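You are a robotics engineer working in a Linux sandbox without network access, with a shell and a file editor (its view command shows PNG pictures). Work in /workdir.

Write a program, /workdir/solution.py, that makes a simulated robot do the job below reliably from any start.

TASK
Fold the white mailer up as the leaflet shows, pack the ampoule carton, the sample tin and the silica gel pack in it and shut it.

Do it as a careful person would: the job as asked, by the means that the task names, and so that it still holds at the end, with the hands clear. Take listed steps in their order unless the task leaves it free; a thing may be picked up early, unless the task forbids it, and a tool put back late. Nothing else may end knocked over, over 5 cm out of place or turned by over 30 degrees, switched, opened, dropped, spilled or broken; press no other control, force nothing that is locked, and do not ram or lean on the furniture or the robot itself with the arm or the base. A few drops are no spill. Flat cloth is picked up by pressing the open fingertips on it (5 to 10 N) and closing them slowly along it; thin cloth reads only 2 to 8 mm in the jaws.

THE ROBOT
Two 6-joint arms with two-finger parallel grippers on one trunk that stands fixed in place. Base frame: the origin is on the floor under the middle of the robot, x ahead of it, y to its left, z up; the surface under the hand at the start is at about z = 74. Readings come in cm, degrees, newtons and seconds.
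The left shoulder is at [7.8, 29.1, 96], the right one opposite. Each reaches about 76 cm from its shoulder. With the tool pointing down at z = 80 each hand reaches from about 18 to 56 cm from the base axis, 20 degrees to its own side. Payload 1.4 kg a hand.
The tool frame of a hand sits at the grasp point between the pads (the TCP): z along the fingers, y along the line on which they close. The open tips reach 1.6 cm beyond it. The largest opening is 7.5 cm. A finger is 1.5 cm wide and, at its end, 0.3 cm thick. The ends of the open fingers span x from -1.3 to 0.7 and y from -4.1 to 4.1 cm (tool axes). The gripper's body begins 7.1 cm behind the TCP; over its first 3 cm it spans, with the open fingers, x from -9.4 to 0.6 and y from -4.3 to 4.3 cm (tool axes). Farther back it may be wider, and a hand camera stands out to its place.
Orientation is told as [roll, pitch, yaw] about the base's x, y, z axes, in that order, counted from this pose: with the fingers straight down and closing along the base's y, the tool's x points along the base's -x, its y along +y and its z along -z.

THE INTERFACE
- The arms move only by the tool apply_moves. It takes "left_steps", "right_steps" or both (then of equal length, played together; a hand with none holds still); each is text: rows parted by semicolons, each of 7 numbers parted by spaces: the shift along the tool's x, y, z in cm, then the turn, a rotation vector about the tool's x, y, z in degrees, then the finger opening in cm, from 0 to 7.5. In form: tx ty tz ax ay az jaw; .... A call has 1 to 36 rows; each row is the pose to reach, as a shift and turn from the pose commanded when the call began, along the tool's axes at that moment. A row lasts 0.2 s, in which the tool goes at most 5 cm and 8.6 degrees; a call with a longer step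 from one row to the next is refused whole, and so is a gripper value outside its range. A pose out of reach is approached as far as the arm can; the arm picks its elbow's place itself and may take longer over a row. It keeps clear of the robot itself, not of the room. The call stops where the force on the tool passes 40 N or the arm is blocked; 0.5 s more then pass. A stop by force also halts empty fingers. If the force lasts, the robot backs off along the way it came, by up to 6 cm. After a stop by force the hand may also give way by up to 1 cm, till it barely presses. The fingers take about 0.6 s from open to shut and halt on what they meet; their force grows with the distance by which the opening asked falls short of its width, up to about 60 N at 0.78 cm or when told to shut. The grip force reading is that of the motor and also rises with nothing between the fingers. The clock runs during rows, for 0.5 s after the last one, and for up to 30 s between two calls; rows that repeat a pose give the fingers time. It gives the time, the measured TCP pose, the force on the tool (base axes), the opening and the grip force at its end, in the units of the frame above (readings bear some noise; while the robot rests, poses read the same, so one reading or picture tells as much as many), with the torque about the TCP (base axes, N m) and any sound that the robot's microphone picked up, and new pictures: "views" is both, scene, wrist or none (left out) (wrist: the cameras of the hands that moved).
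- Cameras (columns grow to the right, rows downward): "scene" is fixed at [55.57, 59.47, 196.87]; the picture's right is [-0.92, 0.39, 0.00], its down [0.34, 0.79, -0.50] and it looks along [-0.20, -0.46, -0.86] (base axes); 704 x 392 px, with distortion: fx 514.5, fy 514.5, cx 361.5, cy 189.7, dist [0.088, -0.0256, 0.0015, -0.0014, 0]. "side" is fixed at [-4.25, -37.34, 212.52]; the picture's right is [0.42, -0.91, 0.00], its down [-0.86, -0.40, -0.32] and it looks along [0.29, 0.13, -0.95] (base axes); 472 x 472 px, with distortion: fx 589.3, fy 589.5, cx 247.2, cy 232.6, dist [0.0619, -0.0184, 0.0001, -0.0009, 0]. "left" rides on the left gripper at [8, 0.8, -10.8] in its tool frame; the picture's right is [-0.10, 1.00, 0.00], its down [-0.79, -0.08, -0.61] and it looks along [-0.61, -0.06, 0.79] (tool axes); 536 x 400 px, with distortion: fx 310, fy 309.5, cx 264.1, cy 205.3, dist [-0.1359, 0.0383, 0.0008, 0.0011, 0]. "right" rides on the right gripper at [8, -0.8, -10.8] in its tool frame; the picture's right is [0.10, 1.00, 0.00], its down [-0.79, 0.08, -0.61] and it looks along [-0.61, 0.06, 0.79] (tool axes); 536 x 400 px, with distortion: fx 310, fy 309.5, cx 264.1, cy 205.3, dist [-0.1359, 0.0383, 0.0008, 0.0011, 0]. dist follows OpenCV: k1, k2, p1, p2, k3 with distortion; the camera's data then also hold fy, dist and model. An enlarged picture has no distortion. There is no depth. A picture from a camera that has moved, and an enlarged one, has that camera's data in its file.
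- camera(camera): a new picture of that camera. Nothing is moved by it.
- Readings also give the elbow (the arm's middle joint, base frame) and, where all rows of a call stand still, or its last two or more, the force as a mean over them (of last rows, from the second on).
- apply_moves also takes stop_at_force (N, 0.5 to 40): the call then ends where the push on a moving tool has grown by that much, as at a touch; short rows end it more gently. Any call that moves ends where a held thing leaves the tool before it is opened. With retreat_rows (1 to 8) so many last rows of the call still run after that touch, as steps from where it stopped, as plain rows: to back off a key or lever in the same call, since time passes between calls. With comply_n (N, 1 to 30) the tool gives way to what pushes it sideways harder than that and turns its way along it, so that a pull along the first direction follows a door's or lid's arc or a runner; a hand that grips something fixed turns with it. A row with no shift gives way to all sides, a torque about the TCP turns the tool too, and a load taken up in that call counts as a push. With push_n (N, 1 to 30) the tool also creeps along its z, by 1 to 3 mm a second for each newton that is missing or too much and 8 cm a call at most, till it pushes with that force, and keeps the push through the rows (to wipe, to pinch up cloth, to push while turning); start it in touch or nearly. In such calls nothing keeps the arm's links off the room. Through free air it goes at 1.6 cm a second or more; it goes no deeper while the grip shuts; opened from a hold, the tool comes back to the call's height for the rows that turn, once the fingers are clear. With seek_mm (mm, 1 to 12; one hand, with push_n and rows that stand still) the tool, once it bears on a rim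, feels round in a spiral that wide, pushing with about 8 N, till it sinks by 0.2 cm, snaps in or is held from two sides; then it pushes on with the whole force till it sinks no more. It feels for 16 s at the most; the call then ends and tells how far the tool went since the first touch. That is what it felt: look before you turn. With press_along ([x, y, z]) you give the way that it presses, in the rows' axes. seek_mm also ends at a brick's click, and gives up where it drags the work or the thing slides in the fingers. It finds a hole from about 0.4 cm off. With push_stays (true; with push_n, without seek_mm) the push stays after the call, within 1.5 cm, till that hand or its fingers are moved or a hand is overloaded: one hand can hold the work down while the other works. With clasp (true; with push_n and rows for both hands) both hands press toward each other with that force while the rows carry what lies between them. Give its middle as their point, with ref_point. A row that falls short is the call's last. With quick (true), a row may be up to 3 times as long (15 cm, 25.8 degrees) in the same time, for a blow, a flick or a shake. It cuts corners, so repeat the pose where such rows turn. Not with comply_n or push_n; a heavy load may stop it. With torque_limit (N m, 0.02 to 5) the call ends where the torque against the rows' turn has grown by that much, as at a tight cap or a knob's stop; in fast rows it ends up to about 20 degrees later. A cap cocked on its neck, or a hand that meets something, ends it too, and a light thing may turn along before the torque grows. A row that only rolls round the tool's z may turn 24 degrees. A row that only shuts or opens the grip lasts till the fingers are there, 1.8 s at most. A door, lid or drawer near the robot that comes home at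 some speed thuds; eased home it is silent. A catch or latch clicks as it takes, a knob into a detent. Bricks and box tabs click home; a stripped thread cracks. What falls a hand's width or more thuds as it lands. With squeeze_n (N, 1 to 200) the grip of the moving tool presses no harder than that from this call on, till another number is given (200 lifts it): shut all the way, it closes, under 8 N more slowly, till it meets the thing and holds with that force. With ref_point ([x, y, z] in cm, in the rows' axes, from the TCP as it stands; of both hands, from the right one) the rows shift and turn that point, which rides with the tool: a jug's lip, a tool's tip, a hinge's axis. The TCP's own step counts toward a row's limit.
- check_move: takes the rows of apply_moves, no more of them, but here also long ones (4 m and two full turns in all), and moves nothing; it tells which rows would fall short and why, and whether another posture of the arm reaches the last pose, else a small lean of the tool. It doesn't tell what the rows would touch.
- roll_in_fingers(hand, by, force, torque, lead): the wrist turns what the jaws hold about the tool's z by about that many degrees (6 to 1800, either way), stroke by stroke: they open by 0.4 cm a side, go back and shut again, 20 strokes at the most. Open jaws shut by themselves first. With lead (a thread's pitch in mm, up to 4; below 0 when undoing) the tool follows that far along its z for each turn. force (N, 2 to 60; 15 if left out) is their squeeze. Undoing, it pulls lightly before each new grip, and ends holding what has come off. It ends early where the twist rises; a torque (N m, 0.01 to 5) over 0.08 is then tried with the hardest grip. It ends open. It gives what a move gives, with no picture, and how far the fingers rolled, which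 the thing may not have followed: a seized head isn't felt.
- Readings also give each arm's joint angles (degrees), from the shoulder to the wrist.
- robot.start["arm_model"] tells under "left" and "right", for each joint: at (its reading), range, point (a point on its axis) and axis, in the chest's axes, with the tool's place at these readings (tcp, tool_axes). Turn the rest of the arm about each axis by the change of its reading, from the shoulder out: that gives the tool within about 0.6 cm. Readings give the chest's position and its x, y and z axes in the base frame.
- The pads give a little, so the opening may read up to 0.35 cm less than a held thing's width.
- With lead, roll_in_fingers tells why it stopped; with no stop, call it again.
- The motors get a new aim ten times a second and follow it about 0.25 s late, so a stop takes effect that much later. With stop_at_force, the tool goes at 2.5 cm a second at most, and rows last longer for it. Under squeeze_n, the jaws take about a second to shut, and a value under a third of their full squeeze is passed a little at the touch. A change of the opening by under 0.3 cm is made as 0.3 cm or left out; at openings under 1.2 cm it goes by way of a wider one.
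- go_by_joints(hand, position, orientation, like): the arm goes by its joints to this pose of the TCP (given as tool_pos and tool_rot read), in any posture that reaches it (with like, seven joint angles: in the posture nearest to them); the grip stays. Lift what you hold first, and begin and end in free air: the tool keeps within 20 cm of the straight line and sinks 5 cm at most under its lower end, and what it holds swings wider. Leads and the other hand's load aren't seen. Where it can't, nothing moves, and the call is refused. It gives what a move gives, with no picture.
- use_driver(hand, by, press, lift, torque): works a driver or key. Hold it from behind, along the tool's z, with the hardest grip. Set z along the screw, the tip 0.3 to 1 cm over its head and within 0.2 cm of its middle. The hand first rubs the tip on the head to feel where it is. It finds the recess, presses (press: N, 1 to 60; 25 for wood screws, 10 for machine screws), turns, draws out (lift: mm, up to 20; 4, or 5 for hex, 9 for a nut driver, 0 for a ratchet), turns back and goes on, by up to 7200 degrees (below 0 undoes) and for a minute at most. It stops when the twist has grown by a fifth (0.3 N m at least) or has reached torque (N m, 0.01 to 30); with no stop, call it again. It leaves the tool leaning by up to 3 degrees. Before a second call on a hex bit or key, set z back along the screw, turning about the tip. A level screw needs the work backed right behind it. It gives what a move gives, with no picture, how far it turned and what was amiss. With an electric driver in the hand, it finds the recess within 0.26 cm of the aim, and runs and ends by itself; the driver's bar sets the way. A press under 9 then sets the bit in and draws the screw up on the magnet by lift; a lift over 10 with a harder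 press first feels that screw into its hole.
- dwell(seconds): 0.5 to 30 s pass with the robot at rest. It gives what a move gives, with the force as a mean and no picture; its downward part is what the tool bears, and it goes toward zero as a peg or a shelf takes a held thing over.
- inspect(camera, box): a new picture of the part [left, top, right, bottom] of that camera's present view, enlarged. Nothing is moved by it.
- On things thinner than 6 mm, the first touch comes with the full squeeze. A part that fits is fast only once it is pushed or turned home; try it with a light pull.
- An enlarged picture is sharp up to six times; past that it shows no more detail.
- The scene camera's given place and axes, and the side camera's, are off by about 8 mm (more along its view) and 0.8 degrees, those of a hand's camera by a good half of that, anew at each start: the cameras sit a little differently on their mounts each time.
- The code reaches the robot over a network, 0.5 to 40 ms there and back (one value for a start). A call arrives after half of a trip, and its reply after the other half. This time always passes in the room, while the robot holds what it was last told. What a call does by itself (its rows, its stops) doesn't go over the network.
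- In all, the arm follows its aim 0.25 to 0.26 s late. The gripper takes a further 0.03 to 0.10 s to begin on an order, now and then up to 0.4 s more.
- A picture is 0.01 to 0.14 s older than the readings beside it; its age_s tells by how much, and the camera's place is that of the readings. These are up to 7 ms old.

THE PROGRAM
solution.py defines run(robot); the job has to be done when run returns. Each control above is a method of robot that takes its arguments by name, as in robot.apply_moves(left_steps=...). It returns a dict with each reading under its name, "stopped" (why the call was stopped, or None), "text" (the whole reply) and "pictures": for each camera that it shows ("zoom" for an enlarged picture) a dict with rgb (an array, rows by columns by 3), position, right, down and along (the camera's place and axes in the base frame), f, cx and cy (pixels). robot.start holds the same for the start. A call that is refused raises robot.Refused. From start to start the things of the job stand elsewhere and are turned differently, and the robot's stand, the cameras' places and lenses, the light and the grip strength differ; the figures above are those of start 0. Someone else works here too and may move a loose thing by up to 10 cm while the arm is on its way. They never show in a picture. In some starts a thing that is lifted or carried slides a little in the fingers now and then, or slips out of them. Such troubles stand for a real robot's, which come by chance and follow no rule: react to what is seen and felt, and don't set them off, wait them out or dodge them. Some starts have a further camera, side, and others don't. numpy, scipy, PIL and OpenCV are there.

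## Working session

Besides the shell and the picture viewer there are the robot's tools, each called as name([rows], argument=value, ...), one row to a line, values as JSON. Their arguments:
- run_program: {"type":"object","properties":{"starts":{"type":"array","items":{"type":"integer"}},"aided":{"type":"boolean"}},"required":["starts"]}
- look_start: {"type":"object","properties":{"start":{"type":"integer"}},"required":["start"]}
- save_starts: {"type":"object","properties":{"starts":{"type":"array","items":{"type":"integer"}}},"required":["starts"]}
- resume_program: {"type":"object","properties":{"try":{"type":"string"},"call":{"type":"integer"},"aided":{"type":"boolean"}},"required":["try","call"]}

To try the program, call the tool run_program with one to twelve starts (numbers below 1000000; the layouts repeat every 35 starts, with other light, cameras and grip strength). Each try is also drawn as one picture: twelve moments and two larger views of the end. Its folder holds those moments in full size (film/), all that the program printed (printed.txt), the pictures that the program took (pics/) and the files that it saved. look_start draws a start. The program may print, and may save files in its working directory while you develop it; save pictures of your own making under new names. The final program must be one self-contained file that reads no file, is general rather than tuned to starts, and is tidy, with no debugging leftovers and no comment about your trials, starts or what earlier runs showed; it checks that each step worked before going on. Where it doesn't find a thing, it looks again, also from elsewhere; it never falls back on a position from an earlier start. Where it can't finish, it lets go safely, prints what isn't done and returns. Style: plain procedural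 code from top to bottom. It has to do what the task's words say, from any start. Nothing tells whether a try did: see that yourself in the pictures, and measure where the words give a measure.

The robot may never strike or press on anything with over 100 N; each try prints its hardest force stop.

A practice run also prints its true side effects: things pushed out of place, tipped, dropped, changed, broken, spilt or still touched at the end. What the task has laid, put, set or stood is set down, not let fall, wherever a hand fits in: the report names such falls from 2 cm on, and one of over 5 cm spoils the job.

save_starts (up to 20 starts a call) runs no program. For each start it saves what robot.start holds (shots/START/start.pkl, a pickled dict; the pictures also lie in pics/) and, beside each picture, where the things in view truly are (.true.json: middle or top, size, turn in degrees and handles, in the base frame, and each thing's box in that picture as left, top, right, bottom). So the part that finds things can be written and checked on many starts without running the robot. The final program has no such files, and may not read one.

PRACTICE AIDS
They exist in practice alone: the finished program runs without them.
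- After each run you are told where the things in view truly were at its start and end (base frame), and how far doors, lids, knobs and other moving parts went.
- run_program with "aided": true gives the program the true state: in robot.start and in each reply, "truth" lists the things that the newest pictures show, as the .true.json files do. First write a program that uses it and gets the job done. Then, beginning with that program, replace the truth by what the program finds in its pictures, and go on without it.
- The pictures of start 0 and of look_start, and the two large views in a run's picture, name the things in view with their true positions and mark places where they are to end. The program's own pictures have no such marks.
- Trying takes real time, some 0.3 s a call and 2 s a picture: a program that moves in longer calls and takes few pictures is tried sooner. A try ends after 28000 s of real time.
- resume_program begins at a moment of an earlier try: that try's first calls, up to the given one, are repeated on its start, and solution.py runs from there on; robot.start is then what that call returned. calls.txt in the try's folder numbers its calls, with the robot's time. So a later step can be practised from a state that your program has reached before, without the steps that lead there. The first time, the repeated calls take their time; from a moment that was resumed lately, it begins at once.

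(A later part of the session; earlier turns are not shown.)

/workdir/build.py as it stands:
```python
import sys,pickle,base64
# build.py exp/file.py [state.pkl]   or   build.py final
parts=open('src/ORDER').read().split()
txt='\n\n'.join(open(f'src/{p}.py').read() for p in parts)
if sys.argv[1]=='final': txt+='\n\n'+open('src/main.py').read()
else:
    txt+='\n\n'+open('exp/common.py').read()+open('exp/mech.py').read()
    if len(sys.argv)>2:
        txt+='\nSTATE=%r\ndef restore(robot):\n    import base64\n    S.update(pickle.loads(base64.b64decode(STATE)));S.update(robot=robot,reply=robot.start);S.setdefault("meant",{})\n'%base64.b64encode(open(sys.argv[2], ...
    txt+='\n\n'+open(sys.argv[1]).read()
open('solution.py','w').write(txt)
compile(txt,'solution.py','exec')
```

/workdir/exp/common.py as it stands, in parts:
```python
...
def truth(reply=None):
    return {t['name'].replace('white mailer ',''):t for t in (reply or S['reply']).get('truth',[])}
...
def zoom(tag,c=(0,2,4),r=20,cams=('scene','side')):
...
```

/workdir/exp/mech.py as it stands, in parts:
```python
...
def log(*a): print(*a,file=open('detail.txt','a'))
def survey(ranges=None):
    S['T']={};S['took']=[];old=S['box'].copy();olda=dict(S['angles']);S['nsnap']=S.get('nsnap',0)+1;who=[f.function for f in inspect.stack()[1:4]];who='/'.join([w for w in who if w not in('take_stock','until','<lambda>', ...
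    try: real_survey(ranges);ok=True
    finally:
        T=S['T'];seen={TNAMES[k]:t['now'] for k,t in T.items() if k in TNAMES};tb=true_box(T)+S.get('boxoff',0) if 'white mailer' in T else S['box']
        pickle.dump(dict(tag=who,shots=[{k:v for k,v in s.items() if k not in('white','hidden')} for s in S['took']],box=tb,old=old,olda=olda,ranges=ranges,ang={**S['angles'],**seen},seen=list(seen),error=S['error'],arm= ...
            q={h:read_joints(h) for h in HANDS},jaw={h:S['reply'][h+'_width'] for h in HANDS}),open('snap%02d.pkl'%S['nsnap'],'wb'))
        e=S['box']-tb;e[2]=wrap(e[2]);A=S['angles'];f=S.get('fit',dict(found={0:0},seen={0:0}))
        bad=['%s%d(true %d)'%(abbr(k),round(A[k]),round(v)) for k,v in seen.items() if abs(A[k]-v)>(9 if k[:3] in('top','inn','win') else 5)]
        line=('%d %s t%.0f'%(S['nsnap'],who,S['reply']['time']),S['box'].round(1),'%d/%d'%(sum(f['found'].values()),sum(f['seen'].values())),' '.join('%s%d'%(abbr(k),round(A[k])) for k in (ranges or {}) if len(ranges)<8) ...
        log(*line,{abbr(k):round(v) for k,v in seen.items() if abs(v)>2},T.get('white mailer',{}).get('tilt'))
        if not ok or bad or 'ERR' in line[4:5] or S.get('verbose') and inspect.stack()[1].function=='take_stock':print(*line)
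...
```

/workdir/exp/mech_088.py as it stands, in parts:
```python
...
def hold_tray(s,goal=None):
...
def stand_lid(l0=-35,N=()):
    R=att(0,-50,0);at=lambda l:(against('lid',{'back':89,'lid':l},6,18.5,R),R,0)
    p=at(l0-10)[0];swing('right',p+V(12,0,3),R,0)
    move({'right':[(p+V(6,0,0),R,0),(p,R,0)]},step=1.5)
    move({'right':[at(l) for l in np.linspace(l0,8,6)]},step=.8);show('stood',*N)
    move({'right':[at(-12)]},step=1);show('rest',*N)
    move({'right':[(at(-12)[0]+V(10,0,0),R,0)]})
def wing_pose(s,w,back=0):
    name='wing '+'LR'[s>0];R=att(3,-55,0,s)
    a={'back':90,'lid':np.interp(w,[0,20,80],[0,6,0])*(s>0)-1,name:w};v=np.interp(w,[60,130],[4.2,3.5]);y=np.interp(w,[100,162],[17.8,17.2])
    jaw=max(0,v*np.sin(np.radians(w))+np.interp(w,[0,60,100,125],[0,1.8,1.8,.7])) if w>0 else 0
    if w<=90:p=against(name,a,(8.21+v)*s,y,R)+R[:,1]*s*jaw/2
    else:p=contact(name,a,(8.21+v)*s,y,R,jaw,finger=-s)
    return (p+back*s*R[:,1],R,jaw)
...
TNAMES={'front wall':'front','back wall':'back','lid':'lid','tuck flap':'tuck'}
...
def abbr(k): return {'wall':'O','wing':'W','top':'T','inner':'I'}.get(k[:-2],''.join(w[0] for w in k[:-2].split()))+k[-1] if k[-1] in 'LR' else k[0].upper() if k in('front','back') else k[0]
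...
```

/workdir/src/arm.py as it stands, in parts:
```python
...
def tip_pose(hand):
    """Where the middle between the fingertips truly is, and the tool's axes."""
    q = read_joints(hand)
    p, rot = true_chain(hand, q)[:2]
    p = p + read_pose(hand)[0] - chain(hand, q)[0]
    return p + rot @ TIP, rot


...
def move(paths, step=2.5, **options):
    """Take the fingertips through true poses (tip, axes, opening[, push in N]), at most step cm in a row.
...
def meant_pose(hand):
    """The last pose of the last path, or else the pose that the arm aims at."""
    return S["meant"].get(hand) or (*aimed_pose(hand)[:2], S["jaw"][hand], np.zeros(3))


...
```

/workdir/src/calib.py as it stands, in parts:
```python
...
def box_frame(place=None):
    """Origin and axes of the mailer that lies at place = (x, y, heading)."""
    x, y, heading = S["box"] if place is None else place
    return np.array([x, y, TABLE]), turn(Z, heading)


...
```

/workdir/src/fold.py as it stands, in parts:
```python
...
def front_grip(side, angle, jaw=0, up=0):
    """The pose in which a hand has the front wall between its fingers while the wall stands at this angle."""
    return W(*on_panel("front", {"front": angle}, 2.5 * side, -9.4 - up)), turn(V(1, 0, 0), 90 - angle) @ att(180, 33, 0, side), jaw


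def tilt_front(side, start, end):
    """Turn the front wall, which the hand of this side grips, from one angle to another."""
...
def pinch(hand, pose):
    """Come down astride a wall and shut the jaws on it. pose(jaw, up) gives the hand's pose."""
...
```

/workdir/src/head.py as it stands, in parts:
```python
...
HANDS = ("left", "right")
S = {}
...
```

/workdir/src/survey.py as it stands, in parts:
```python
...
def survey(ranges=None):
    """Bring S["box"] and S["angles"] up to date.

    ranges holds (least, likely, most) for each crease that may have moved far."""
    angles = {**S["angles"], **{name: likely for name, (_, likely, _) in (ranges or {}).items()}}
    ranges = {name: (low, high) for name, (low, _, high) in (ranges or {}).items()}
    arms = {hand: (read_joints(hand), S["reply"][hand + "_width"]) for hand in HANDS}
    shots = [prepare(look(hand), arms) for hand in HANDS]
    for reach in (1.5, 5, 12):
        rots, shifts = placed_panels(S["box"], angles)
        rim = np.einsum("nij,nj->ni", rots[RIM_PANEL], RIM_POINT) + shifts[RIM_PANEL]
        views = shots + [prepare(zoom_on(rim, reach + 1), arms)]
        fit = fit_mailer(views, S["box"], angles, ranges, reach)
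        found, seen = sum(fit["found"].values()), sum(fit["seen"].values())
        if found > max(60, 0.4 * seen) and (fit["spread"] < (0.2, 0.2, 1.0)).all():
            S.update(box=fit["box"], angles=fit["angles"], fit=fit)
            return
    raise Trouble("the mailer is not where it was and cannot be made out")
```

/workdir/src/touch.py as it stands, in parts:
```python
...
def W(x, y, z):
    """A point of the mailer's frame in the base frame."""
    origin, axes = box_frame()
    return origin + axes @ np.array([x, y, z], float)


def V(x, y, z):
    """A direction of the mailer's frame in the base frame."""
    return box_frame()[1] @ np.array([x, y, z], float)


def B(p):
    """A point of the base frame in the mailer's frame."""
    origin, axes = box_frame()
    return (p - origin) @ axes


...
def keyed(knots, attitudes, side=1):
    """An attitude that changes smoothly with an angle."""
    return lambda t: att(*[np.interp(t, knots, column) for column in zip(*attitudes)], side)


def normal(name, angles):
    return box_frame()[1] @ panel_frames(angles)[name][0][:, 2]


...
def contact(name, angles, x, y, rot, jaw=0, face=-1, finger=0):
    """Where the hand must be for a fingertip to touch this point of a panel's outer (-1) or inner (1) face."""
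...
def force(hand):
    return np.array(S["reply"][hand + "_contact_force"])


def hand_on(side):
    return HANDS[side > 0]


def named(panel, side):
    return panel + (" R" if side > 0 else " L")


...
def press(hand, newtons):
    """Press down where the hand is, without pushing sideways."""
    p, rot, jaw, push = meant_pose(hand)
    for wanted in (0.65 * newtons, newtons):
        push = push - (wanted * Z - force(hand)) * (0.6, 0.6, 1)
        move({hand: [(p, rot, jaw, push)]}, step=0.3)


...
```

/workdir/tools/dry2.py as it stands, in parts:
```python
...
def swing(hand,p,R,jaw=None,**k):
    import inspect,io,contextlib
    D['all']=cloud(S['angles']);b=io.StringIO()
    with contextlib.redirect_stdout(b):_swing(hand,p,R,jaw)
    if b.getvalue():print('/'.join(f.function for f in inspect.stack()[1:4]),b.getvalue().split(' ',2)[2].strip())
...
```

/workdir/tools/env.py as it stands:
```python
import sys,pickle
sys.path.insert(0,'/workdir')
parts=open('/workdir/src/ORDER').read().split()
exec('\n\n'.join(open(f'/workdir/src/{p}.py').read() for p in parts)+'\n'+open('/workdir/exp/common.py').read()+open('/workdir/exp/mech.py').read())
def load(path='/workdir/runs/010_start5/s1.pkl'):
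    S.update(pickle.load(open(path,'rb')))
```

```bash
cd /workdir && tail -30 runs/090_start75/detail.txt | cut -c1-400; ls runs/090_start75; tail -45 runs/090_start75/calls.txt | cut -c1-220; cat runs/090_start16/detail.txt | tail -5 | cut -c1-600
```

```text
15 hold/pin_base t208 [ 40.   -0.9 -99.5] 540/717   {'l': -33, 'B': 86, 'beR': -42, 'F': 88, 'feR': -36, 'feL': -36, 'WL': 29} 0
16 hold/pin_base t213 [ 39.9  -0.9 -99.6] 405/473   {'B': 86, 'beR': -42, 'F': 88, 'feR': -36, 'l': -33, 'feL': -36, 'WL': 29} 0
17 fold_all_ears t260 [ 40.   -0.7 -99.6] 555/801 F81 B82 feL80 beL77  {'feR': -36, 'feL': 80, 'WL': 29, 'beL': 77} 0
18 hold/pin_base t263 [ 40.   -0.7 -99.5] 549/777   {'feL': 80, 'WL': 29, 'beL': 77, 'F': 81, 'l': -33, 'B': 82, 'feR': -36} 0
19 hold/pin_base t268 [ 40.   -0.7 -99.5] 414/574   {'feL': 80, 'beL': 77, 'F': 81, 'B': 82, 'WL': 29, 'l': -33, 'feR': -36} 0
20 fold_all_ears t317 [ 40.   -0.7 -99.5] 525/800 F78 B74 feR79 beR80  {'feR': 83, 'feL': 80, 'beR': 81, 'beL': 76, 'WL': 29} 0
21 hold/pin_base t320 [ 40.   -0.8 -99.4] 483/741   {'feL': 80, 'beL': 76, 'F': 79, 'WL': 29, 'B': 73, 'l': -34, 'feR': 83} 0
22 hold/pin_base t326 [ 40.   -0.7 -99.4] 392/611   {'feL': 80, 'beL': 76, 'F': 79, 'B': 73, 'feR': 83, 'beR': 81, 'WL': 29, 'l': -34} 0
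23 fold_all_ears t357 [  39.6   -0.5 -101. ] 493/741 F88 B83  {'feR': 83, 'feL': 80, 'WL': 29, 'beR': 81, 'beL': 76} 0
saved fold_all_ears 357.4
24 pinch/raise_side t360 [  39.6   -0.5 -100.9] 406/631   {'F': 89, 'feL': 80, 'beL': 76, 'B': 82, 'feR': 83, 'WL': 29, 'l': -34} 0
25 raise_side/fold_side t364 [  39.5   -0.4 -100.5] 312/563  ERR [-0.2  0.3  0.1]  {'F': 88, 'feL': 80, 'beL': 76, 'B': 82, 'feR': 83, 'beR': 81} 0
26 raise_side/fold_side t376 [ 39.3   0.2 -99.7] 312/694 OR7  {'F': 79, 'IR': 6, 'feL': 80, 'TR': 6, 'OR': 7, 'beL': 76, 'feR': 83, 'B': 81, 'beR': 81} 0
TROUBLE t 380.6 [('move', 319), ('raise_side', 1202), ('fold_side', 1247), ('<lambda>', 1452)] ['stopped in row 6 (right hand): the force on the tool passed its limit at 40 N (the readings are from after the stop); the commanded pose is now the measured one'] {'left': (array([-2.8, -6.4,  3.7]), array([-0.4,  2.7,  6.5])), 'right': (array([16. , -1.9,  3. ]), array([-0.6, -0.1,  0.9]))}
27 fold_sides t394 [ 39.6   0.5 -98.8] 535/807 OR8 IR2  {'feL': 80, 'feR': 83, 'TR': 5, 'WL': 29, 'beL': 76, 'OR': 8, 'beR': 81} 0
28 pinch/raise_side t396 [ 39.5   0.6 -98.7] 401/651   {'F': 79, 'feL': 80, 'beL': 76, 'feR': 83, 'TR': 5, 'B': 81, 'OR': 8, 'beR': 81} 0
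29 raise_side/fold_side t400 [ 39.3   0.6 -98.3] 361/595   {'F': 79, 'feL': 80, 'beL': 76, 'feR': 83, 'B': 80, 'TR': 5, 'beR': 81} 0
30 raise_side/fold_side t412 [ 38.9   0.8 -98.2] 294/672 OR12  {'F': 79, 'feL': 80, 'TR': 7, 'OR': 13, 'beL': 76, 'feR': 83, 'B': 80, 'beR': 81} 0
31 raise_side/fold_side t420 [ 38.9   1.2 -98. ] 325/615 OR89 feR90(true 96) beR90(true 96)  {'TR': 4, 'feR': 96, 'F': 79, 'OR': 91, 'feL': 80, 'beR': 96, 'beL': 76, 'B': 80} 0
32 fold_sides t464 [ 39.4   1.9 -98.9] 435/731 OR87 IR97  {'TR': 82, 'feL': 79, 'WL': 26, 'feR': 90, 'OR': 90, 'IR': 97, 'beL': 76} 0
33 pinch/raise_side t466 [ 39.5   1.8 -98.7] 386/632   {'F': 89, 'TR': 82, 'feR': 90, 'IR': 97, 'OR': 90, 'beR': 90, 'B': 89, 'feL': 79, 'l': -36, 'WL': 26} 0
34 raise_side/fold_side t470 [ 39.5   1.7 -99.5] 319/565   {'F': 89, 'feR': 90, 'IR': 97, 'TR': 82, 'OR': 90, 'beR': 90, 'B': 89, 'feL': 79, 'beL': 76, 'WL': 26, 'l': -36} 1
35 raise_side/fold_side t481 [ 39.1   1.1 -99.8] 330/638 OL7  {'F': 89, 'IL': 4, 'IR': 97, 'TL': 5, 'TR': 82, 'OR': 90, 'beR': 90, 'OL': 8, 'B': 89, 'feL': 79, 'beL': 76} 0
36 raise_side/fold_side t489 [  39.     0.9 -100.6] 235/448 OL90  {'F': 89, 'TL': 10, 'feL': 90, 'OL': 89, 'beL': 90, 'IR': 97, 'TR': 82, 'OR': 90, 'beR': 90, 'B': 88} 0
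37 fold_sides t515 [  39.1    0.6 -100.1] 371/679 OL86 IL97  {'TR': 82, 'TL': 82, 'feR': 90, 'WL': 26, 'OR': 90, 'IR': 97, 'feL': 90, 'OL': 90, 'IL': 98, 'beR': 90} 0
saved fold_sides 515.2
38 pinch/hold_tray t518 [  39.2    0.5 -100. ] 301/570   {'TL': 82, 'feL': 90, 'F': 89, 'IL': 98, 'OL': 90, 'beL': 90, 'TR': 82, 'WL': 26, 'B': 89, 'feR': 90, 'l': -36} 0
39 hold_tray/shut_lid t526 [ 34.9   0.1 -87.6] 247/595  feL81(true 90) beL83(true 90)  {'feL': 90, 'F': 90, 'IL': 98, 'TL': 82, 'OL': 90, 'beL': 90, 'B': 89, 'TR': 82, 'IR': 97, 'OR': 90} 0
40 stand_lid/shut_lid t539 [ 35.1   0.3 -87. ] 213/498 l-11 feL80(true 90) beL81(true 90)  {'feL': 90, 'F': 90, 'IL': 98, 'TL': 82, 'WR': 4, 'OL': 90, 'beL': 90, 'B': 91, 'beR': 90, 'TR': 82, 'WL': 26} 0
41 shut t562 [ 35.1   0.3 -87. ] 213/498 l-7 ERR [ 4.3  0.7 28.8] WR172(true 5) TL73(true 84) l-7(true 5) feL80(true 90) FAILED {'WR': 5, 'TR': 82, 'WL': 24, 'TL': 84, 'beR': 90, 'l': 5, 'feL': 90, 'OR': 90, 'IR': 97, 'OL': 90} 0
calls.txt
detail.txt
film
film.png
fold_all_ears.pkl
fold_sides.pkl
fold_walls.pkl
pics
printed.txt
snap01.pkl
snap02.pkl
snap03.pkl
snap04.pkl
snap05.pkl
snap06.pkl
snap07.pkl
snap08.pkl
snap09.pkl
snap10.pkl
snap11.pkl
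snap12.pkl
snap13.pkl
snap14.pkl
snap15.pkl
snap16.pkl
snap17.pkl
snap18.pkl
snap19.pkl
snap20.pkl
snap21.pkl
snap22.pkl
snap23.pkl
snap24.pkl
snap25.pkl
snap26.pkl
snap27.pkl
snap28.pkl
snap29.pkl
snap30.pkl
snap31.pkl
snap32.pkl
snap33.pkl
snap34.pkl
snap35.pkl
snap36.pkl
snap37.pkl
snap38.pkl
snap39.pkl
snap40.pkl
snap41.pkl
solution.py
st_place.pkl
357 507.3 s apply_moves
358 508.4 s apply_moves
359 509.4 s apply_moves
360 511.2 s apply_moves
361 514.0 s apply_moves
362 515.2 s apply_moves
363 515.2 s camera
364 515.3 s camera
365 515.4 s inspect
366 517.7 s apply_moves
367 517.7 s camera
368 517.8 s camera
369 517.9 s inspect
370 520.0 s apply_moves
371 521.4 s apply_moves
372 523.9 s apply_moves
373 524.7 s apply_moves
374 525.5 s apply_moves
375 525.6 s camera
376 525.6 s camera
377 525.7 s inspect
378 529.4 s apply_moves
379 531.3 s apply_moves
380 533.7 s apply_moves
381 536.3 s apply_moves
382 537.6 s apply_moves
383 539.0 s apply_moves
384 539.0 s camera
385 539.1 s camera
386 539.1 s inspect
387 540.4 s apply_moves
388 541.9 s apply_moves
389 545.1 s apply_moves
390 547.5 s apply_moves
391 548.6 s apply_moves
392 551.0 s apply_moves
393 552.1 s apply_moves
394 555.9 s apply_moves
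395 557.1 s apply_moves
396 562.0 s apply_moves
397 562.1 s camera
398 562.1 s camera
399 562.2 s inspect
400 562.9 s inspect
401 563.6 s inspect
true [  30.8     1.6  -104.94] fit [  30.57    0.96 -105.26] [0.79 0.84 0.82 1.07 0.83 0.86 0.98 0.83 0.52 0.75 0.73 0.19] [True, True, True, True, True, True, True, True, True, True, True, False]
left [ 0.16 -0.17  0.06  1.26 -1.21 -0.67  0.    0.02  0.05  0.57  0.28 -0.    0.75 -0.23 -0.05  0.32 -0.07 -0.01 -0.63 -0.16  0.78 -0.03 -0.19 -0.09]
right [ 0.01  0.13 -0.06  3.07  2.2   3.03  0.    0.01  0.01  0.62  0.21  0.    0.83 -0.58 -0.24 -0.25 -0.39  0.    0.32 -0.25  0.07  0.49  0.28 -0.31]
scene [-0.7   0.36  0.87  0.1  -0.22  0.48]
TROUBLE t 40.1 [('move', 319), ('go', 1513), ('drag', 1514), ('st_place', 1593)] [] {'left': (array([-10.5,  -0.5,   0.7]), array([ 0.8, -0.2,  0.2])), 'right': (array([10.5,  0.6,  1. ]), array([-0.9, -0.6,  0.1]))}
```

```bash
cd /workdir && grep -n "def st_lid\|def stand\|def wing" -A28 exp/mech_088.py | head -150; cat tools/snapview.py
```

```text
170:def stand_lid(l0=-35,N=()):
171-    R=att(0,-50,0);at=lambda l:(against('lid',{'back':89,'lid':l},6,18.5,R),R,0)
172-    p=at(l0-10)[0];swing('right',p+V(12,0,3),R,0)
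173-    move({'right':[(p+V(6,0,0),R,0),(p,R,0)]},step=1.5)
174-    move({'right':[at(l) for l in np.linspace(l0,8,6)]},step=.8);show('stood',*N)
175-    move({'right':[at(-12)]},step=1);show('rest',*N)
176-    move({'right':[(at(-12)[0]+V(10,0,0),R,0)]})
177:def wing_pose(s,w,back=0):
178-    name='wing '+'LR'[s>0];R=att(3,-55,0,s)
179-    a={'back':90,'lid':np.interp(w,[0,20,80],[0,6,0])*(s>0)-1,name:w};v=np.interp(w,[60,130],[4.2,3.5]);y=np.interp(w,[100,162],[17.8,17.2])
180-    jaw=max(0,v*np.sin(np.radians(w))+np.interp(w,[0,60,100,125],[0,1.8,1.8,.7])) if w>0 else 0
181-    if w<=90:p=against(name,a,(8.21+v)*s,y,R)+R[:,1]*s*jaw/2
182-    else:p=contact(name,a,(8.21+v)*s,y,R,jaw,finger=-s)
183-    return (p+back*s*R[:,1],R,jaw)
184-def fold_wing(s,N=()):
185-    hand=HANDS[s>0];at=lambda w:wing_pose(s,w)
186-    p,R,_=wing_pose(s,0,1.5);swing(hand,p+V(6*s,0,2),R,0);move({hand:[(p,R,0)]},step=1.5)
187-    move({hand:[at(w) for w in np.linspace(0,90,7)]},step=.8);show(90,*N)
188-    move({hand:[at(w) for w in (105,120,135,150,162)]},step=.6);show(150,*N)
189-    move({hand:[(at(162)[0],R,.3)]*2});show('w%.2f f%.0f'%(S['reply'][hand+'_width'],S['reply'][hand+'_finger_force']),*N)
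190-def leave_wing(s,N=()):
191-    hand=HANDS[s>0];p,R,j,_=meant_pose(hand)
192-    move({hand:[(p,R,2)]*2});move({hand:[wing_pose(s,w) for w in(135,115,95,80)]},step=1)
193-    p,R,j,_=meant_pose(hand);move({hand:[(p+V(7*s,0,3),R,j)]});show('out',*N)
194-def astride(l,t,v,wider=0,f=0,lean=25):
195-    a={'back':90,'lid':l,'tuck':t};tilt=np.interp(l,[12,55],[0,38]);e=turn(X,tilt)@Y;n=panel_frames(a)['lid'][0][:,2]
196-    R=turn(V(1,0,0),tilt)@att(180,lean,0,-1);m=normal('tuck',a)
197-    b=B(contact('tuck',a,-1,23.84+v,R,1,finger=-1))-e/2;corner=on_panel('lid',a,0,23.84,-CARD/2)
198-    jaw=max(0,max((corner-b)@e,(corner-b)@n/(e@n))+wider)
199-    return (W(*(b+e*jaw/2)),R,jaw,f*m)
200-def fold_tuck(N=()):
201-    at=lambda t,f,w=0:astride(f*np.cos(np.radians(t))*.9,t,4.4,w,f,np.interp(t,[30,110],[45,25]))
202-    p,R,j,_=at(0,0);p=p+V(0,1.5,0);swing('left',p+V(-10,0,-1),R,0);move({'left':[(p+V(-6,0,1),R,0),(p,R,0)]},step=1.5)
203-    move({'left':[at(0,0),at(12,6),at(30,8)]},step=.6);show(30,*N)
204-    move({'left':[at(t,8) for t in (45,60)]},step=.6);show(60,*N)
205-    move({'left':[at(75,8,1),at(90,8,1.5)]},step=.6);show(90,*N)
--
278:def st_lid():
279-    N=('lid','tuck flap','right lid wing','left lid wing','front wall','back wall')
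280-    swing('right',W(20,2,14),att(40,-10,10),0);rebox();quiet(hold_tray,-1,(35,0,-88))
281-    quiet(stand_lid,true_angles().get('lid',-33),N);quiet(fold_wing,1,N);brief('R wing')
282-    p,R,j,_=meant_pose('right');move({'right':[(p,R,0)]*2})
283-    unpinch('left');move({'left':[(W(-20,-4,13),*meant_pose('left')[1:3])]});rebox()
284-    quiet(fold_wing,-1,N);quiet(leave_wing,-1,N);rebox();quiet(fold_tuck,N);brief('tuck');S['strict']=False
285-    quiet(leave_wing,1,N);quiet(brace);brief('braced');quiet(shut_lid,N);brief('shut')
286-def staged(robot,stages):
287-    S['strict']=True
288-    try:
289-        for f in stages:f();save_state(f.__name__)
290-    except Trouble as e:
291-        import traceback;print([(x.name,x.lineno) for x in traceback.extract_tb(e.__traceback__)][1:],e);brief('end')
exec(open('/workdir/tools/env.py').read())
def tile(im,h=330): return cv2.resize(im,(int(im.shape[1]*h/im.shape[0]),h),interpolation=cv2.INTER_AREA)
def mosaic(rows,path='tmp/a.png'):
    rows=[np.hstack(r) for r in rows];w=max(r.shape[1] for r in rows)
    cv2.imwrite(path,np.vstack([np.pad(r,((0,0),(0,w-r.shape[1]),(0,0))) for r in rows])[...,::-1])
if __name__=='__main__' and len(sys.argv)>2 and sys.argv[0].endswith('snapview.py'):
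    rows=[]
    for n in sys.argv[2:]:
        d=pickle.load(open('runs/%s/snap%02d.pkl'%(sys.argv[1],int(n)),'rb'));print(d['tag'],[s['rgb'].shape for s in d['shots']])
        rows.append([tile(s['rgb']) for s in d['shots']])
    mosaic(rows)
```

```bash
cd /workdir && grep -n "def hold_tray" -B3 -A14 exp/mech_088.py; grep -n "def tray_grip\|def pinch" -A8 exp/mech_088.py; cat > exp/m1.py <<'E'
def wshow(tag):
    T=truth(S['robot'].camera(camera='scene'));m=T['white mailer']
    print(tag,*[x for h in HANDS for x in(h[0],B(tip_pose(h)[0]).round(1),(force(h)@box_frame()[1]).round().astype(int),S['reply'][h+'_width'])],{abbr(TNAMES[k]):round(t['now']) for k,t in T.items() if k in('lid','tuck flap','right lid wing','left lid wing','front wall','back wall')},m['centre'][:2],m['yaw'],m['tilt'])
def run(robot):
    restore(robot)
    hold_tray(np.array([35.0, 0.0, -88.0]));stand_lid();wshow('stood')
    side=1;hand='right';lid=min(S["angles"]["lid"] + 4, 0)
    p, rot, _ = wing_pose(side, 0, lid - 6, 1.2)
    swing(hand, p + V(6 * side, 0, 2), rot, 0);wshow('near')
    move({hand: [(p, rot, 0)]}, step=1.5);wshow('at');zoom('a',(4,5,10),16,('scene',))
    for a in list(np.linspace(0,90,7))+[105,120,135,150,162]:
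        move({hand: [wing_pose(side, a, lid)]}, step=0.8);wshow(a)
        if a in(45,90):zoom('b%d'%a,(4,5,10),16,('scene',))
E
python3 build.py exp/m1.py runs/090_start75/fold_sides.pkl
```

```text
158-        move({hand:[at(t,e+6,0,0,f)]*2},step=.3);show(t,*N);extra()
159-def tray_grip(s,jaw=0,up=0):
160-    R=att(180,42,0,s);return (W(4*s,-5.9,4.3+up),R,jaw)
161:def hold_tray(s,goal=None):
162-    hand=HANDS[s>0]
163-    swing(hand,*tray_grip(s,3.5,8));move({hand:[tray_grip(s,3.5)]},step=1.2);move({hand:[tray_grip(s)]*3});print('grip',S['reply'][hand+'_width'])
164-    if goal is not None:
165-        b=S['box'].copy();L=[]
166-        for t in np.linspace(0,1,5):
167-            S['box']=b+t*(np.array(goal)-b);L.append(tray_grip(s,0,.3))
168-        move({hand:L+[tray_grip(s)]},step=1)
169-    press(hand,10);b=S['box'].copy();print(rebox()-b)
170-def stand_lid(l0=-35,N=()):
171-    R=att(0,-50,0);at=lambda l:(against('lid',{'back':89,'lid':l},6,18.5,R),R,0)
172-    p=at(l0-10)[0];swing('right',p+V(12,0,3),R,0)
173-    move({'right':[(p+V(6,0,0),R,0),(p,R,0)]},step=1.5)
174-    move({'right':[at(l) for l in np.linspace(l0,8,6)]},step=.8);show('stood',*N)
175-    move({'right':[at(-12)]},step=1);show('rest',*N)
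99:def pinching(s,t,jaw=0,up=0):
100-    R=turn(V(1,0,0),90-t)@att(180,33,0,s);return (W(*on_panel('front',{'front':t},2.5*s,-9.4-up)),R,jaw)
101-def tilt_front(s,t):
102-    hand=HANDS[s>0];p,R,j,F=meant_pose(hand);t0=S['front'];S['front']=t
103-    move({hand:[(p+pinching(s,t)[0]-pinching(s,t0)[0],turn(V(1,0,0),t0-t)@R,0,F)]},step=.3)
104-def press(hand,newtons):
105-    p,R,j,push=meant_pose(hand)
106-    for wanted in(.6*newtons,newtons):
107-        push=push-(wanted*Z-force(hand))*(.6,.6,1);move({hand:[(p,R,j,push)]},step=.3)
108:def pinch_front(s,w):
109-    hand=HANDS[s>0]
110-    swing(hand,*pinching(s,w,3.5,7));move({hand:[pinching(s,w,3.5)]},step=1.2);move({hand:[pinching(s,w)]*3});print('grip',S['reply'][hand+'_width'])
111-    S['front']=w
112-def raise_side(s,N=(),lean=78):
113-    hand=HANDS[s>0];w,t,i=(k+'LR'[s>0] for k in('wall ','top ','inner '))
114-    A=keyed([0,45,90],[(90,8,52),(90,14,50),(90,22,42)],s);R=A(0);other=HANDS[s<0];hp,hR,hj,hF=meant_pose(other)
115-    swing(hand,W(26*s,-3,7),R,0)
116-    move({hand:[(W(25.5*s,-3,2),R,0),(W(24.5*s,-3,1),R,0)],other:[(hp,hR,hj),(hp+2.5*Z,hR,hj)]},step=1)
--
152:def pinch_ear(s,w,e,N=()):
153-    hand=HANDS[s>0];name='back ear '+'LR'[s>0]
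154-    def at(t,e,jaw,up=0,f=0):
155-        R=turn(V(1,0,0),t-90)@att(90,25,0,s);p=W(*on_panel(name,{'back':t,name:e},12.6*s,9.6));return (p-up*R[:,2],R,jaw,-f*Z)
156-    swing(hand,*at(w,e,3.5,8)[:3]);move({hand:[at(w,e,3.5)]},step=1.2);move({hand:[at(w,e+6,0)]*3});print('grip',S['reply'][hand+'_width'])
157-    for t,f in((86,1),(91,3)):
158-        move({hand:[at(t,e+6,0,0,f)]*2},step=.3);show(t,*N);extra()
159:def tray_grip(s,jaw=0,up=0):
160-    R=att(180,42,0,s);return (W(4*s,-5.9,4.3+up),R,jaw)
161-def hold_tray(s,goal=None):
162-    hand=HANDS[s>0]
163-    swing(hand,*tray_grip(s,3.5,8));move({hand:[tray_grip(s,3.5)]},step=1.2);move({hand:[tray_grip(s)]*3});print('grip',S['reply'][hand+'_width'])
164-    if goal is not None:
165-        b=S['box'].copy();L=[]
166-        for t in np.linspace(0,1,5):
167-            S['box']=b+t*(np.array(goal)-b);L.append(tray_grip(s,0,.3))
```

resume_program(try="runs/090_start75", call=362, aided=true)

```text
start 75: the program crashed; ended at 525 s after 14 calls; force stops 1, the hardest at 40 N; side effects: sp box front is still touched; picture: runs/091_start75/film.png
truly, at the start (base frame, cm): white mailer middle [35.9, -1.4, 74.1], turned -77.0 degrees; ampoule carton middle [27.2, 26.9, 74.8], turned 8.0 degrees; white mailer inside top [36.3, -1.3, 74.3], turned -77.0 degrees; sample tin middle [35.2, 38.1, 74.8], turned -43.0 degrees; silica gel pack middle [27.6, -31.3, 74.8], turned 17.0 degrees; white mailer left inner wall middle [31.5, 17.9, 74.1], turned to 0.0 degrees (shut 90.0, open 0.0); white mailer left wall top middle [32.3, 14.4, 74.1], turned to 0.0 degrees (shut 90.0, open 0.0); white mailer front wall middle [27.0, -3.4, 74.1], turned to 0.0 degrees (shut 90.0, open 0.0); white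 mailer left outer wall middle [33.1, 10.9, 74.1], turned to -0.0 degrees (shut 90.0, open 0.0); white mailer left back ear middle [42.1, 12.0, 74.1], turned to 0.0 degrees (shut 90.0, open 0.0); white mailer right front ear middle [29.7, -14.7, 74.1], turned to -0.0 degrees (shut 90.0, open 0.0); white mailer left front ear middle [24.5, 8.0, 74.1], turned to -0.0 degrees (shut 90.0, open 0.0); white mailer right outer wall middle [38.7, -13.6, 74.1], turned to -0.0 degrees (shut 90.0, open 0.0); white mailer left lid wing middle [51.3, 13.0, 74.1], turned to 0.0 degrees (shut 90.0, open 0.0); white mailer right wall top middle [39.5, -17.1, 74.1], turned to 0.0 degrees (shut 90.0, open 0.0); white mailer right inner wall middle [40.3, -20.6, 74.1], turned to 0.0 degrees (shut 90.0, open 0.0)
truly, at the end (base frame, cm): white mailer middle [34.8, -0.5, 74.1], turned -88.0 degrees; ampoule carton middle [27.2, 26.9, 74.8], turned 8.0 degrees; white mailer inside top [35.2, -0.5, 74.3], turned -88.0 degrees; sample tin middle [35.2, 38.1, 74.8], turned -43.0 degrees; silica gel pack middle [27.6, -31.3, 74.8], turned 17.0 degrees; white mailer left front ear middle [31.2, 8.4, 77.3], turned to 89.5 degrees (shut 90.0, open 0.0); white mailer front wall middle [28.9, -0.7, 77.4], turned to 90.0 degrees (shut 90.0, open 0.0); white mailer left inner wall middle [34.5, 8.1, 77.6], turned to 97.7 degrees (shut 90.0, open 0.0); white mailer left wall top middle [34.5, 8.5, 80.7], turned to 81.6 degrees (shut 90.0, open 0.0); white mailer left outer wall middle [34.5, 8.8, 77.4], turned to 89.6 degrees (shut 90.0, open 0.0); white mailer left back ear middle [37.8, 8.6, 77.3], turned to 89.5 degrees (shut 90.0, open 0.0); white mailer back wall middle [40.8, -0.3, 77.4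], turned to 89.0 degrees (shut 90.0, open 0.0); white mailer right wall top middle [35.1, -9.5, 80.7], turned to 82.0 degrees (shut 90.0, open 0.0); white mailer right inner wall middle [35.1, -9.1, 77.5], turned to 97.3 degrees (shut 90.0, open 0.0); white mailer right lid wing middle [44.7, -10.8, 85.3], turned to 0.9 degrees (shut 90.0, open 0.0); white mailer right outer wall middle [35.2, -9.8, 77.4], turned to 89.6 degrees (shut 90.0, open 0.0)
truly, parts that move: white mailer left inner wall turns from 90 (shut) to 0 (open) degrees: 0 at the start, -0.1 to 107.7 on the way, 97.7 at the end; white mailer left wall top turns from 90 (shut) to 0 (open) degrees: 0 at the start, 0 to 99.4 on the way, 81.6 at the end; white mailer front wall turns from 90 (shut) to 0 (open) degrees: 0 at the start, 0 to 160.5 on the way, 90 at the end; white mailer left outer wall turns from 90 (shut) to 0 (open) degrees: -0 at the start, -0.1 to 90.4 on the way, 89.6 at the end; white mailer left back ear turns from 90 (shut) to 0 (open) degrees: 0 at the start, -78.8 to 149.8 on the way, 89.5 at the end; white mailer right front ear turns from 90 (shut) to 0 (open) degrees: -0 at the start, -75.2 to 157.5 on the way, 89.5 at the end; white mailer left front ear turns from 90 (shut) to 0 (open) degrees: -0 at the start, -75.2 to 152.9 on the way, 89.5 at the end; white mailer right outer wall turns from 90 (shut) to 0 (open) degrees: -0 at the start, -0 to 91.3 on the way, 89.6 at the end
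39 hold_tray/run t524 [ 35.   0. -88.] 324/570  FAILED
Traceback (most recent call last):
  File "solution.py", line 1613, in run
    hold_tray(np.array([35.0, 0.0, -88.0]));stand_lid();wshow('stood')
    ~~~~~~~~~^^^^^^^^^^^^^^^^^^^^^^^^^^^^^^
  File "solution.py", line 1286, in hold_tray
    survey()
    ~~~~~~^^
  File "solution.py", line 1566, in survey
    try: real_survey(ranges);ok=True
         ~~~~~~~~~~~^^^^^^^^
  File "solution.py", line 966, in survey
    raise Trouble("the mailer is not where it was and cannot be made out")
<run_path>.Trouble: the mailer is not where it was and cannot be made out
```

```bash
cd /workdir && sed -i 's/(fit\["spread"\] < (0.2, 0.2, 1.0))/(fit["spread"] < (0.35, 0.35, 1.8))/' src/survey.py && python3 - <<'E'
import re
p='exp/mech.py';s=open(p).read()
s=s.replace("log(*line,{abbr","log(*line,f.get('spread'),{abbr")
open(p,'w').write(s)
E
python3 build.py exp/m1.py runs/090_start75/fold_sides.pkl
```

```text
(no output)
```

resume_program(try="runs/090_start75", call=362, aided=true)

```text
start 75: the program ran to its end; ended at 556 s after 54 calls; force stops 0; side effects: sp box front is still touched; sp box right dust is still touched; picture: runs/092_start75/film.png
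truly, at the start (base frame, cm): white mailer middle [35.9, -1.4, 74.1], turned -77.0 degrees; ampoule carton middle [27.2, 26.9, 74.8], turned 8.0 degrees; white mailer inside top [36.3, -1.3, 74.3], turned -77.0 degrees; sample tin middle [35.2, 38.1, 74.8], turned -43.0 degrees; silica gel pack middle [27.6, -31.3, 74.8], turned 17.0 degrees; white mailer left inner wall middle [31.5, 17.9, 74.1], turned to 0.0 degrees (shut 90.0, open 0.0); white mailer left wall top middle [32.3, 14.4, 74.1], turned to 0.0 degrees (shut 90.0, open 0.0); white mailer front wall middle [27.0, -3.4, 74.1], turned to 0.0 degrees (shut 90.0, open 0.0); white mailer left outer wall middle [33.1, 10.9, 74.1], turned to -0.0 degrees (shut 90.0, open 0.0); white mailer left back ear middle [42.1, 12.0, 74.1], turned to 0.0 degrees (shut 90.0, open 0.0); white mailer right front ear middle [29.7, -14.7, 74.1], turned to -0.0 degrees (shut 90.0, open 0.0); white mailer left front ear middle [24.5, 8.0, 74.1], turned to -0.0 degrees (shut 90.0, open 0.0); white mailer right outer wall middle [38.7, -13.6, 74.1], turned to -0.0 degrees (shut 90.0, open 0.0); white mailer left lid wing middle [51.3, 13.0, 74.1], turned to 0.0 degrees (shut 90.0, open 0.0); white mailer right wall top middle [39.5, -17.1, 74.1], turned to 0.0 degrees (shut 90.0, open 0.0); white mailer right inner wall middle [40.3, -20.6, 74.1], turned to 0.0 degrees (shut 90.0, open 0.0)
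truly, at the end (base frame, cm): white mailer middle [34.7, -0.4, 74.2], turned -88.0 degrees; ampoule carton middle [27.2, 26.9, 74.8], turned 8.0 degrees; white mailer inside top [35.1, -0.4, 74.4], turned -88.0 degrees; sample tin middle [35.2, 38.1, 74.8], turned -43.0 degrees; silica gel pack middle [27.6, -31.3, 74.8], turned 17.0 degrees; white mailer right lid wing middle [38.8, -10.9, 86.3], turned to 8.1 degrees (shut 90.0, open 0.0); white mailer front wall middle [28.8, -0.6, 77.4], turned to 90.7 degrees (shut 90.0, open 0.0); white mailer lid middle [38.8, -0.3, 86.3], turned to 14.3 degrees (shut 90.0, open 0.0); white mailer left wall top middle [34.4, 8.6, 80.8], turned to 83.0 degrees (shut 90.0, open 0.0); white mailer left inner wall middle [34.4, 8.2, 77.6], turned to 96.3 degrees (shut 90.0, open 0.0); white mailer left outer wall middle [34.4, 8.9, 77.5], turned to 89.6 degrees (shut 90.0, open 0.0); white mailer right wall top middle [34.9, -9.5, 80.8], turned to 82.0 degrees (shut 90.0, open 0.0); white mailer back wall middle [40.5, -0.3, 77.6], turned to 91.2 degrees (shut 90.0, open 0.0); white mailer tuck flap middle [36.5, -0.4, 94.6], turned to -1.1 degrees (shut 90.0, open 0.0); white mailer right inner wall middle [35.0, -9.1, 77.6], turned to 97.3 degrees (shut 90.0, open 0.0); white mailer right outer wall middle [35.0, -9.8, 77.5], turned to 89.6 degrees (shut 90.0, open 0.0)
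truly, parts that move: white mailer left inner wall turns from 90 (shut) to 0 (open) degrees: 0 at the start, 0 to 97.8 on the way, 96.3 at the end; white mailer left wall top turns from 90 (shut) to 0 (open) degrees: 0 at the start, 0 to 83 on the way, 83 at the end; white mailer front wall turns from 90 (shut) to 0 (open) degrees: 0 at the start, 0 to 91.2 on the way, 90.7 at the end; white mailer left outer wall turns from 90 (shut) to 0 (open) degrees: -0 at the start, -0 to 89.6 on the way, 89.6 at the end; white mailer left back ear turns from 90 (shut) to 0 (open) degrees: 0 at the start, 0 to 89.5 on the way, 89.5 at the end; white mailer right front ear turns from 90 (shut) to 0 (open) degrees: -0 at the start, -0 to 89.5 on the way, 89.5 at the end; white mailer left front ear turns from 90 (shut) to 0 (open) degrees: -0 at the start, -0 to 89.5 on the way, 89.5 at the end; white mailer right outer wall turns from 90 (shut) to 0 (open) degrees: -0 at the start, -0 to 89.6 on the way, 89.6 at the end
39 hold_tray/run t524 [ 35.    0.1 -87.7] 258/601  feL83(true 90) TL73(true 82) beL83(true 90) 
40 stand_lid/run t538 [ 35.    0.3 -87.4] 207/504 l-12 TL73(true 82) beL82(true 90) 
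stood l [-4.  -6.   4.2] [-3  0 11] 0.26 r [16.1 10.1 11.5] [ 0 -2  0] 0.0 {'F': 90, 'WR': 2, 'B': 91, 'WL': 26, 'l': -14} [35.0, -0.2] -87.0 0
near l [-4.  -5.9  4.2] [-2 -1 10] 0.26 r [18.4  9.4 13.6] [-1 -3  1] 0.0 {'F': 90, 'WR': 2, 'B': 91, 'WL': 26, 'l': -14} [35.0, -0.2] -87.0 0
at l [-4.  -5.9  4.2] [-1  0  9] 0.26 r [12.4  9.5 11.4] [1 2 0] 0.0 {'WR': 2, 'F': 90, 'B': 91, 'l': -14, 'WL': 26} [35.0, -0.2] -87.0 0
0.0 l [-4.  -5.9  4.2] [-3  0 10] 0.26 r [12.5  7.6 11.7] [ 1  2 -1] 0.0 {'WR': 4, 'F': 90, 'B': 91, 'l': -13, 'WL': 26} [35.0, -0.2] -87.0 0
15.0 l [-4.  -6.   4.2] [-2  0 10] 0.26 r [12.4  6.5 11.9] [ 1  4 -1] 1.49 {'WR': 9, 'F': 91, 'B': 91, 'l': -4, 'WL': 26} [34.9, -0.3] -87.0 1
30.0 l [-4.  -6.   4.2] [-1 -1 12] 0.26 r [12.2  6.3 11.9] [1 4 0] 2.97 {'WR': 10, 'F': 91, 'B': 91, 'WL': 26, 'l': 3} [34.9, -0.3] -87.0 1
45.0 l [-4.  -6.   4.2] [-1 -1 10] 0.26 r [11.7  6.3 12.1] [ 3  4 -1] 4.26 {'WR': 11, 'F': 91, 'WL': 26, 'l': 8, 'B': 91} [34.9, -0.4] -88.0 1
60.0 l [-4.  -6.   4.2] [-2 -1 10] 0.26 r [10.9  6.3 12.1] [ 2  4 -1] 5.38 {'WR': 14, 'F': 91, 'l': 13, 'WL': 26, 'B': 91} [34.8, -0.4] -88.0 1
75.0 l [-4.  -6.1  4.2] [-2 -1  9] 0.26 r [10.   6.4 12.3] [4 6 0] 5.68 {'WR': 15, 'F': 91, 'l': 13, 'WL': 26, 'B': 91} [34.8, -0.4] -88.0 1
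90.0 l [-4.  -6.1  4.2] [-3 -2 11] 0.26 r [ 8.9  6.2 12.2] [3 4 0] 5.68 {'WR': 8, 'F': 91, 'l': 21, 'WL': 25, 'B': 91} [34.7, -0.4] -88.0 1
105 l [-4.  -6.1  4.2] [-3 -1 11] 0.26 r [ 7.8  6.  12.3] [2 1 2] 5.18 {'WR': 10, 'F': 91, 'l': 22, 'WL': 23, 'B': 91} [34.7, -0.4] -88.0 1
120 l [-4.  -6.1  4.2] [-2 -1 10] 0.26 r [ 6.8  5.7 12.1] [3 3 0] 4.06 {'WR': 12, 'F': 91, 'l': 21, 'WL': 23, 'B': 91} [34.7, -0.4] -88.0 1
135 l [-4.  -6.1  4.2] [-2  0 10] 0.26 r [ 5.9  5.6 12.1] [2 2 0] 3.2 {'WR': 13, 'F': 91, 'l': 19, 'B': 91, 't': -1} [34.7, -0.4] -88.0 1
150 l [-4.  -6.1  4.2] [-3 -1 10] 0.26 r [ 5.3  5.9 12. ] [2 0 0] 2.48 {'WR': 12, 'F': 91, 'l': 17, 'B': 91, 't': -1} [34.7, -0.4] -88.0 1
162 l [-4.  -6.1  4.2] [-2 -1 10] 0.26 r [ 4.9  6.2 11.6] [ 2 -2  1] 1.78 {'WR': 8, 'F': 91, 'l': 14, 'B': 91, 't': -1} [34.7, -0.4] -88.0 1
```

```bash
cd /workdir && grep -n " 357\.[0-9] s" runs/090_start75/calls.txt; cat > exp/m2.py <<'E'
def wshow(tag,names):
    T=truth(S['robot'].camera(camera='scene'));m=T['white mailer']
    print(tag,*[x for h in HANDS for x in(h[0],B(tip_pose(h)[0]).round(1),(force(h)@box_frame()[1]).round().astype(int))],{abbr(TNAMES[k]):round(t['now']) for k,t in T.items() if k in TNAMES and abbr(TNAMES[k]) in names},m['centre'][:2],m['yaw'],m['tilt'])
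def run(robot):
    restore(robot);side=1;first=True;N=('OR','TR','IR','feR','beR','F','B')
    hand, holder, wall = hand_on(side), hand_on(-side), named("wall", side)
    front = S["angles"]["front"]
    pinch(holder, lambda jaw, up: front_grip(-side, front, jaw, up))
    survey()
    attitude = keyed([0, 45, 90], [(90, 8, 52), (90, 14, 50), (90, 22, 42)], side)
    p, rot, jaw, _ = meant_pose(holder)
    def low(x, y, z):
        return W(x * side, y, z), attitude(0), 0
    def at(angle):
        push = np.interp(angle, [20, 40], [2, 4]) * normal(wall, {wall: angle})
        return contact(wall, {wall: angle}, 14.7 * side, -2, attitude(angle)), attitude(angle), 0, push
    swing(hand, *low(26, -3, 7))
    move({hand: [low(25.5, -3, 2), low(24.5, -3, 1)], holder: [(p, rot, jaw), (p + 2.5 * Z, rot, jaw)]}, step=1)
    move({hand: [low(22, -3, 1), low(21.8, -3, 2)]}, step=0.7)
    move({hand: [low(21.6, -3, 2.6)], holder: [(p, rot, jaw, -5 * Z)]}, step=0.4)
    tilt_front(-side, front, 78)
    press(holder, 16)
    S["angles"].update({named("top", side): 6, named("inner", side): 5})
    survey({wall: (-5, 7, 20)})
    move({hand: [low(20.8, -2.5, 4.3), low(19.5, -2.5, 5.6), low(17.5, -2.5, 5.6)]}, step=0.7);wshow('up',N)
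    a=np.array([17.5,-2.5,5.6]);b=np.array([15.8,-2,3.2])
    for t in (.33,.66,1):move({hand:[low(*(a+t*(b-a)))]},step=.8);wshow(t,N)
    zoom('a',(14,0,4),12,('scene',))
    c=B(at(26)[0])
    for t in (.33,.66):move({hand:[low(*(b+t*(c-b)))]},step=.8);wshow(t,N)
    move({hand:[at(26)]},step=.8);wshow(26,N);zoom('b',(14,0,4),12,('scene',))
    for t in(30,35,45):move({hand:[at(t)]},step=.5);wshow(t,N)
E
python3 build.py exp/m2.py runs/090_start75/fold_all_ears.pkl
```

```text
235:235 357.4 s apply_moves
236:236 357.5 s camera
237:237 357.5 s camera
238:238 357.6 s inspect
```

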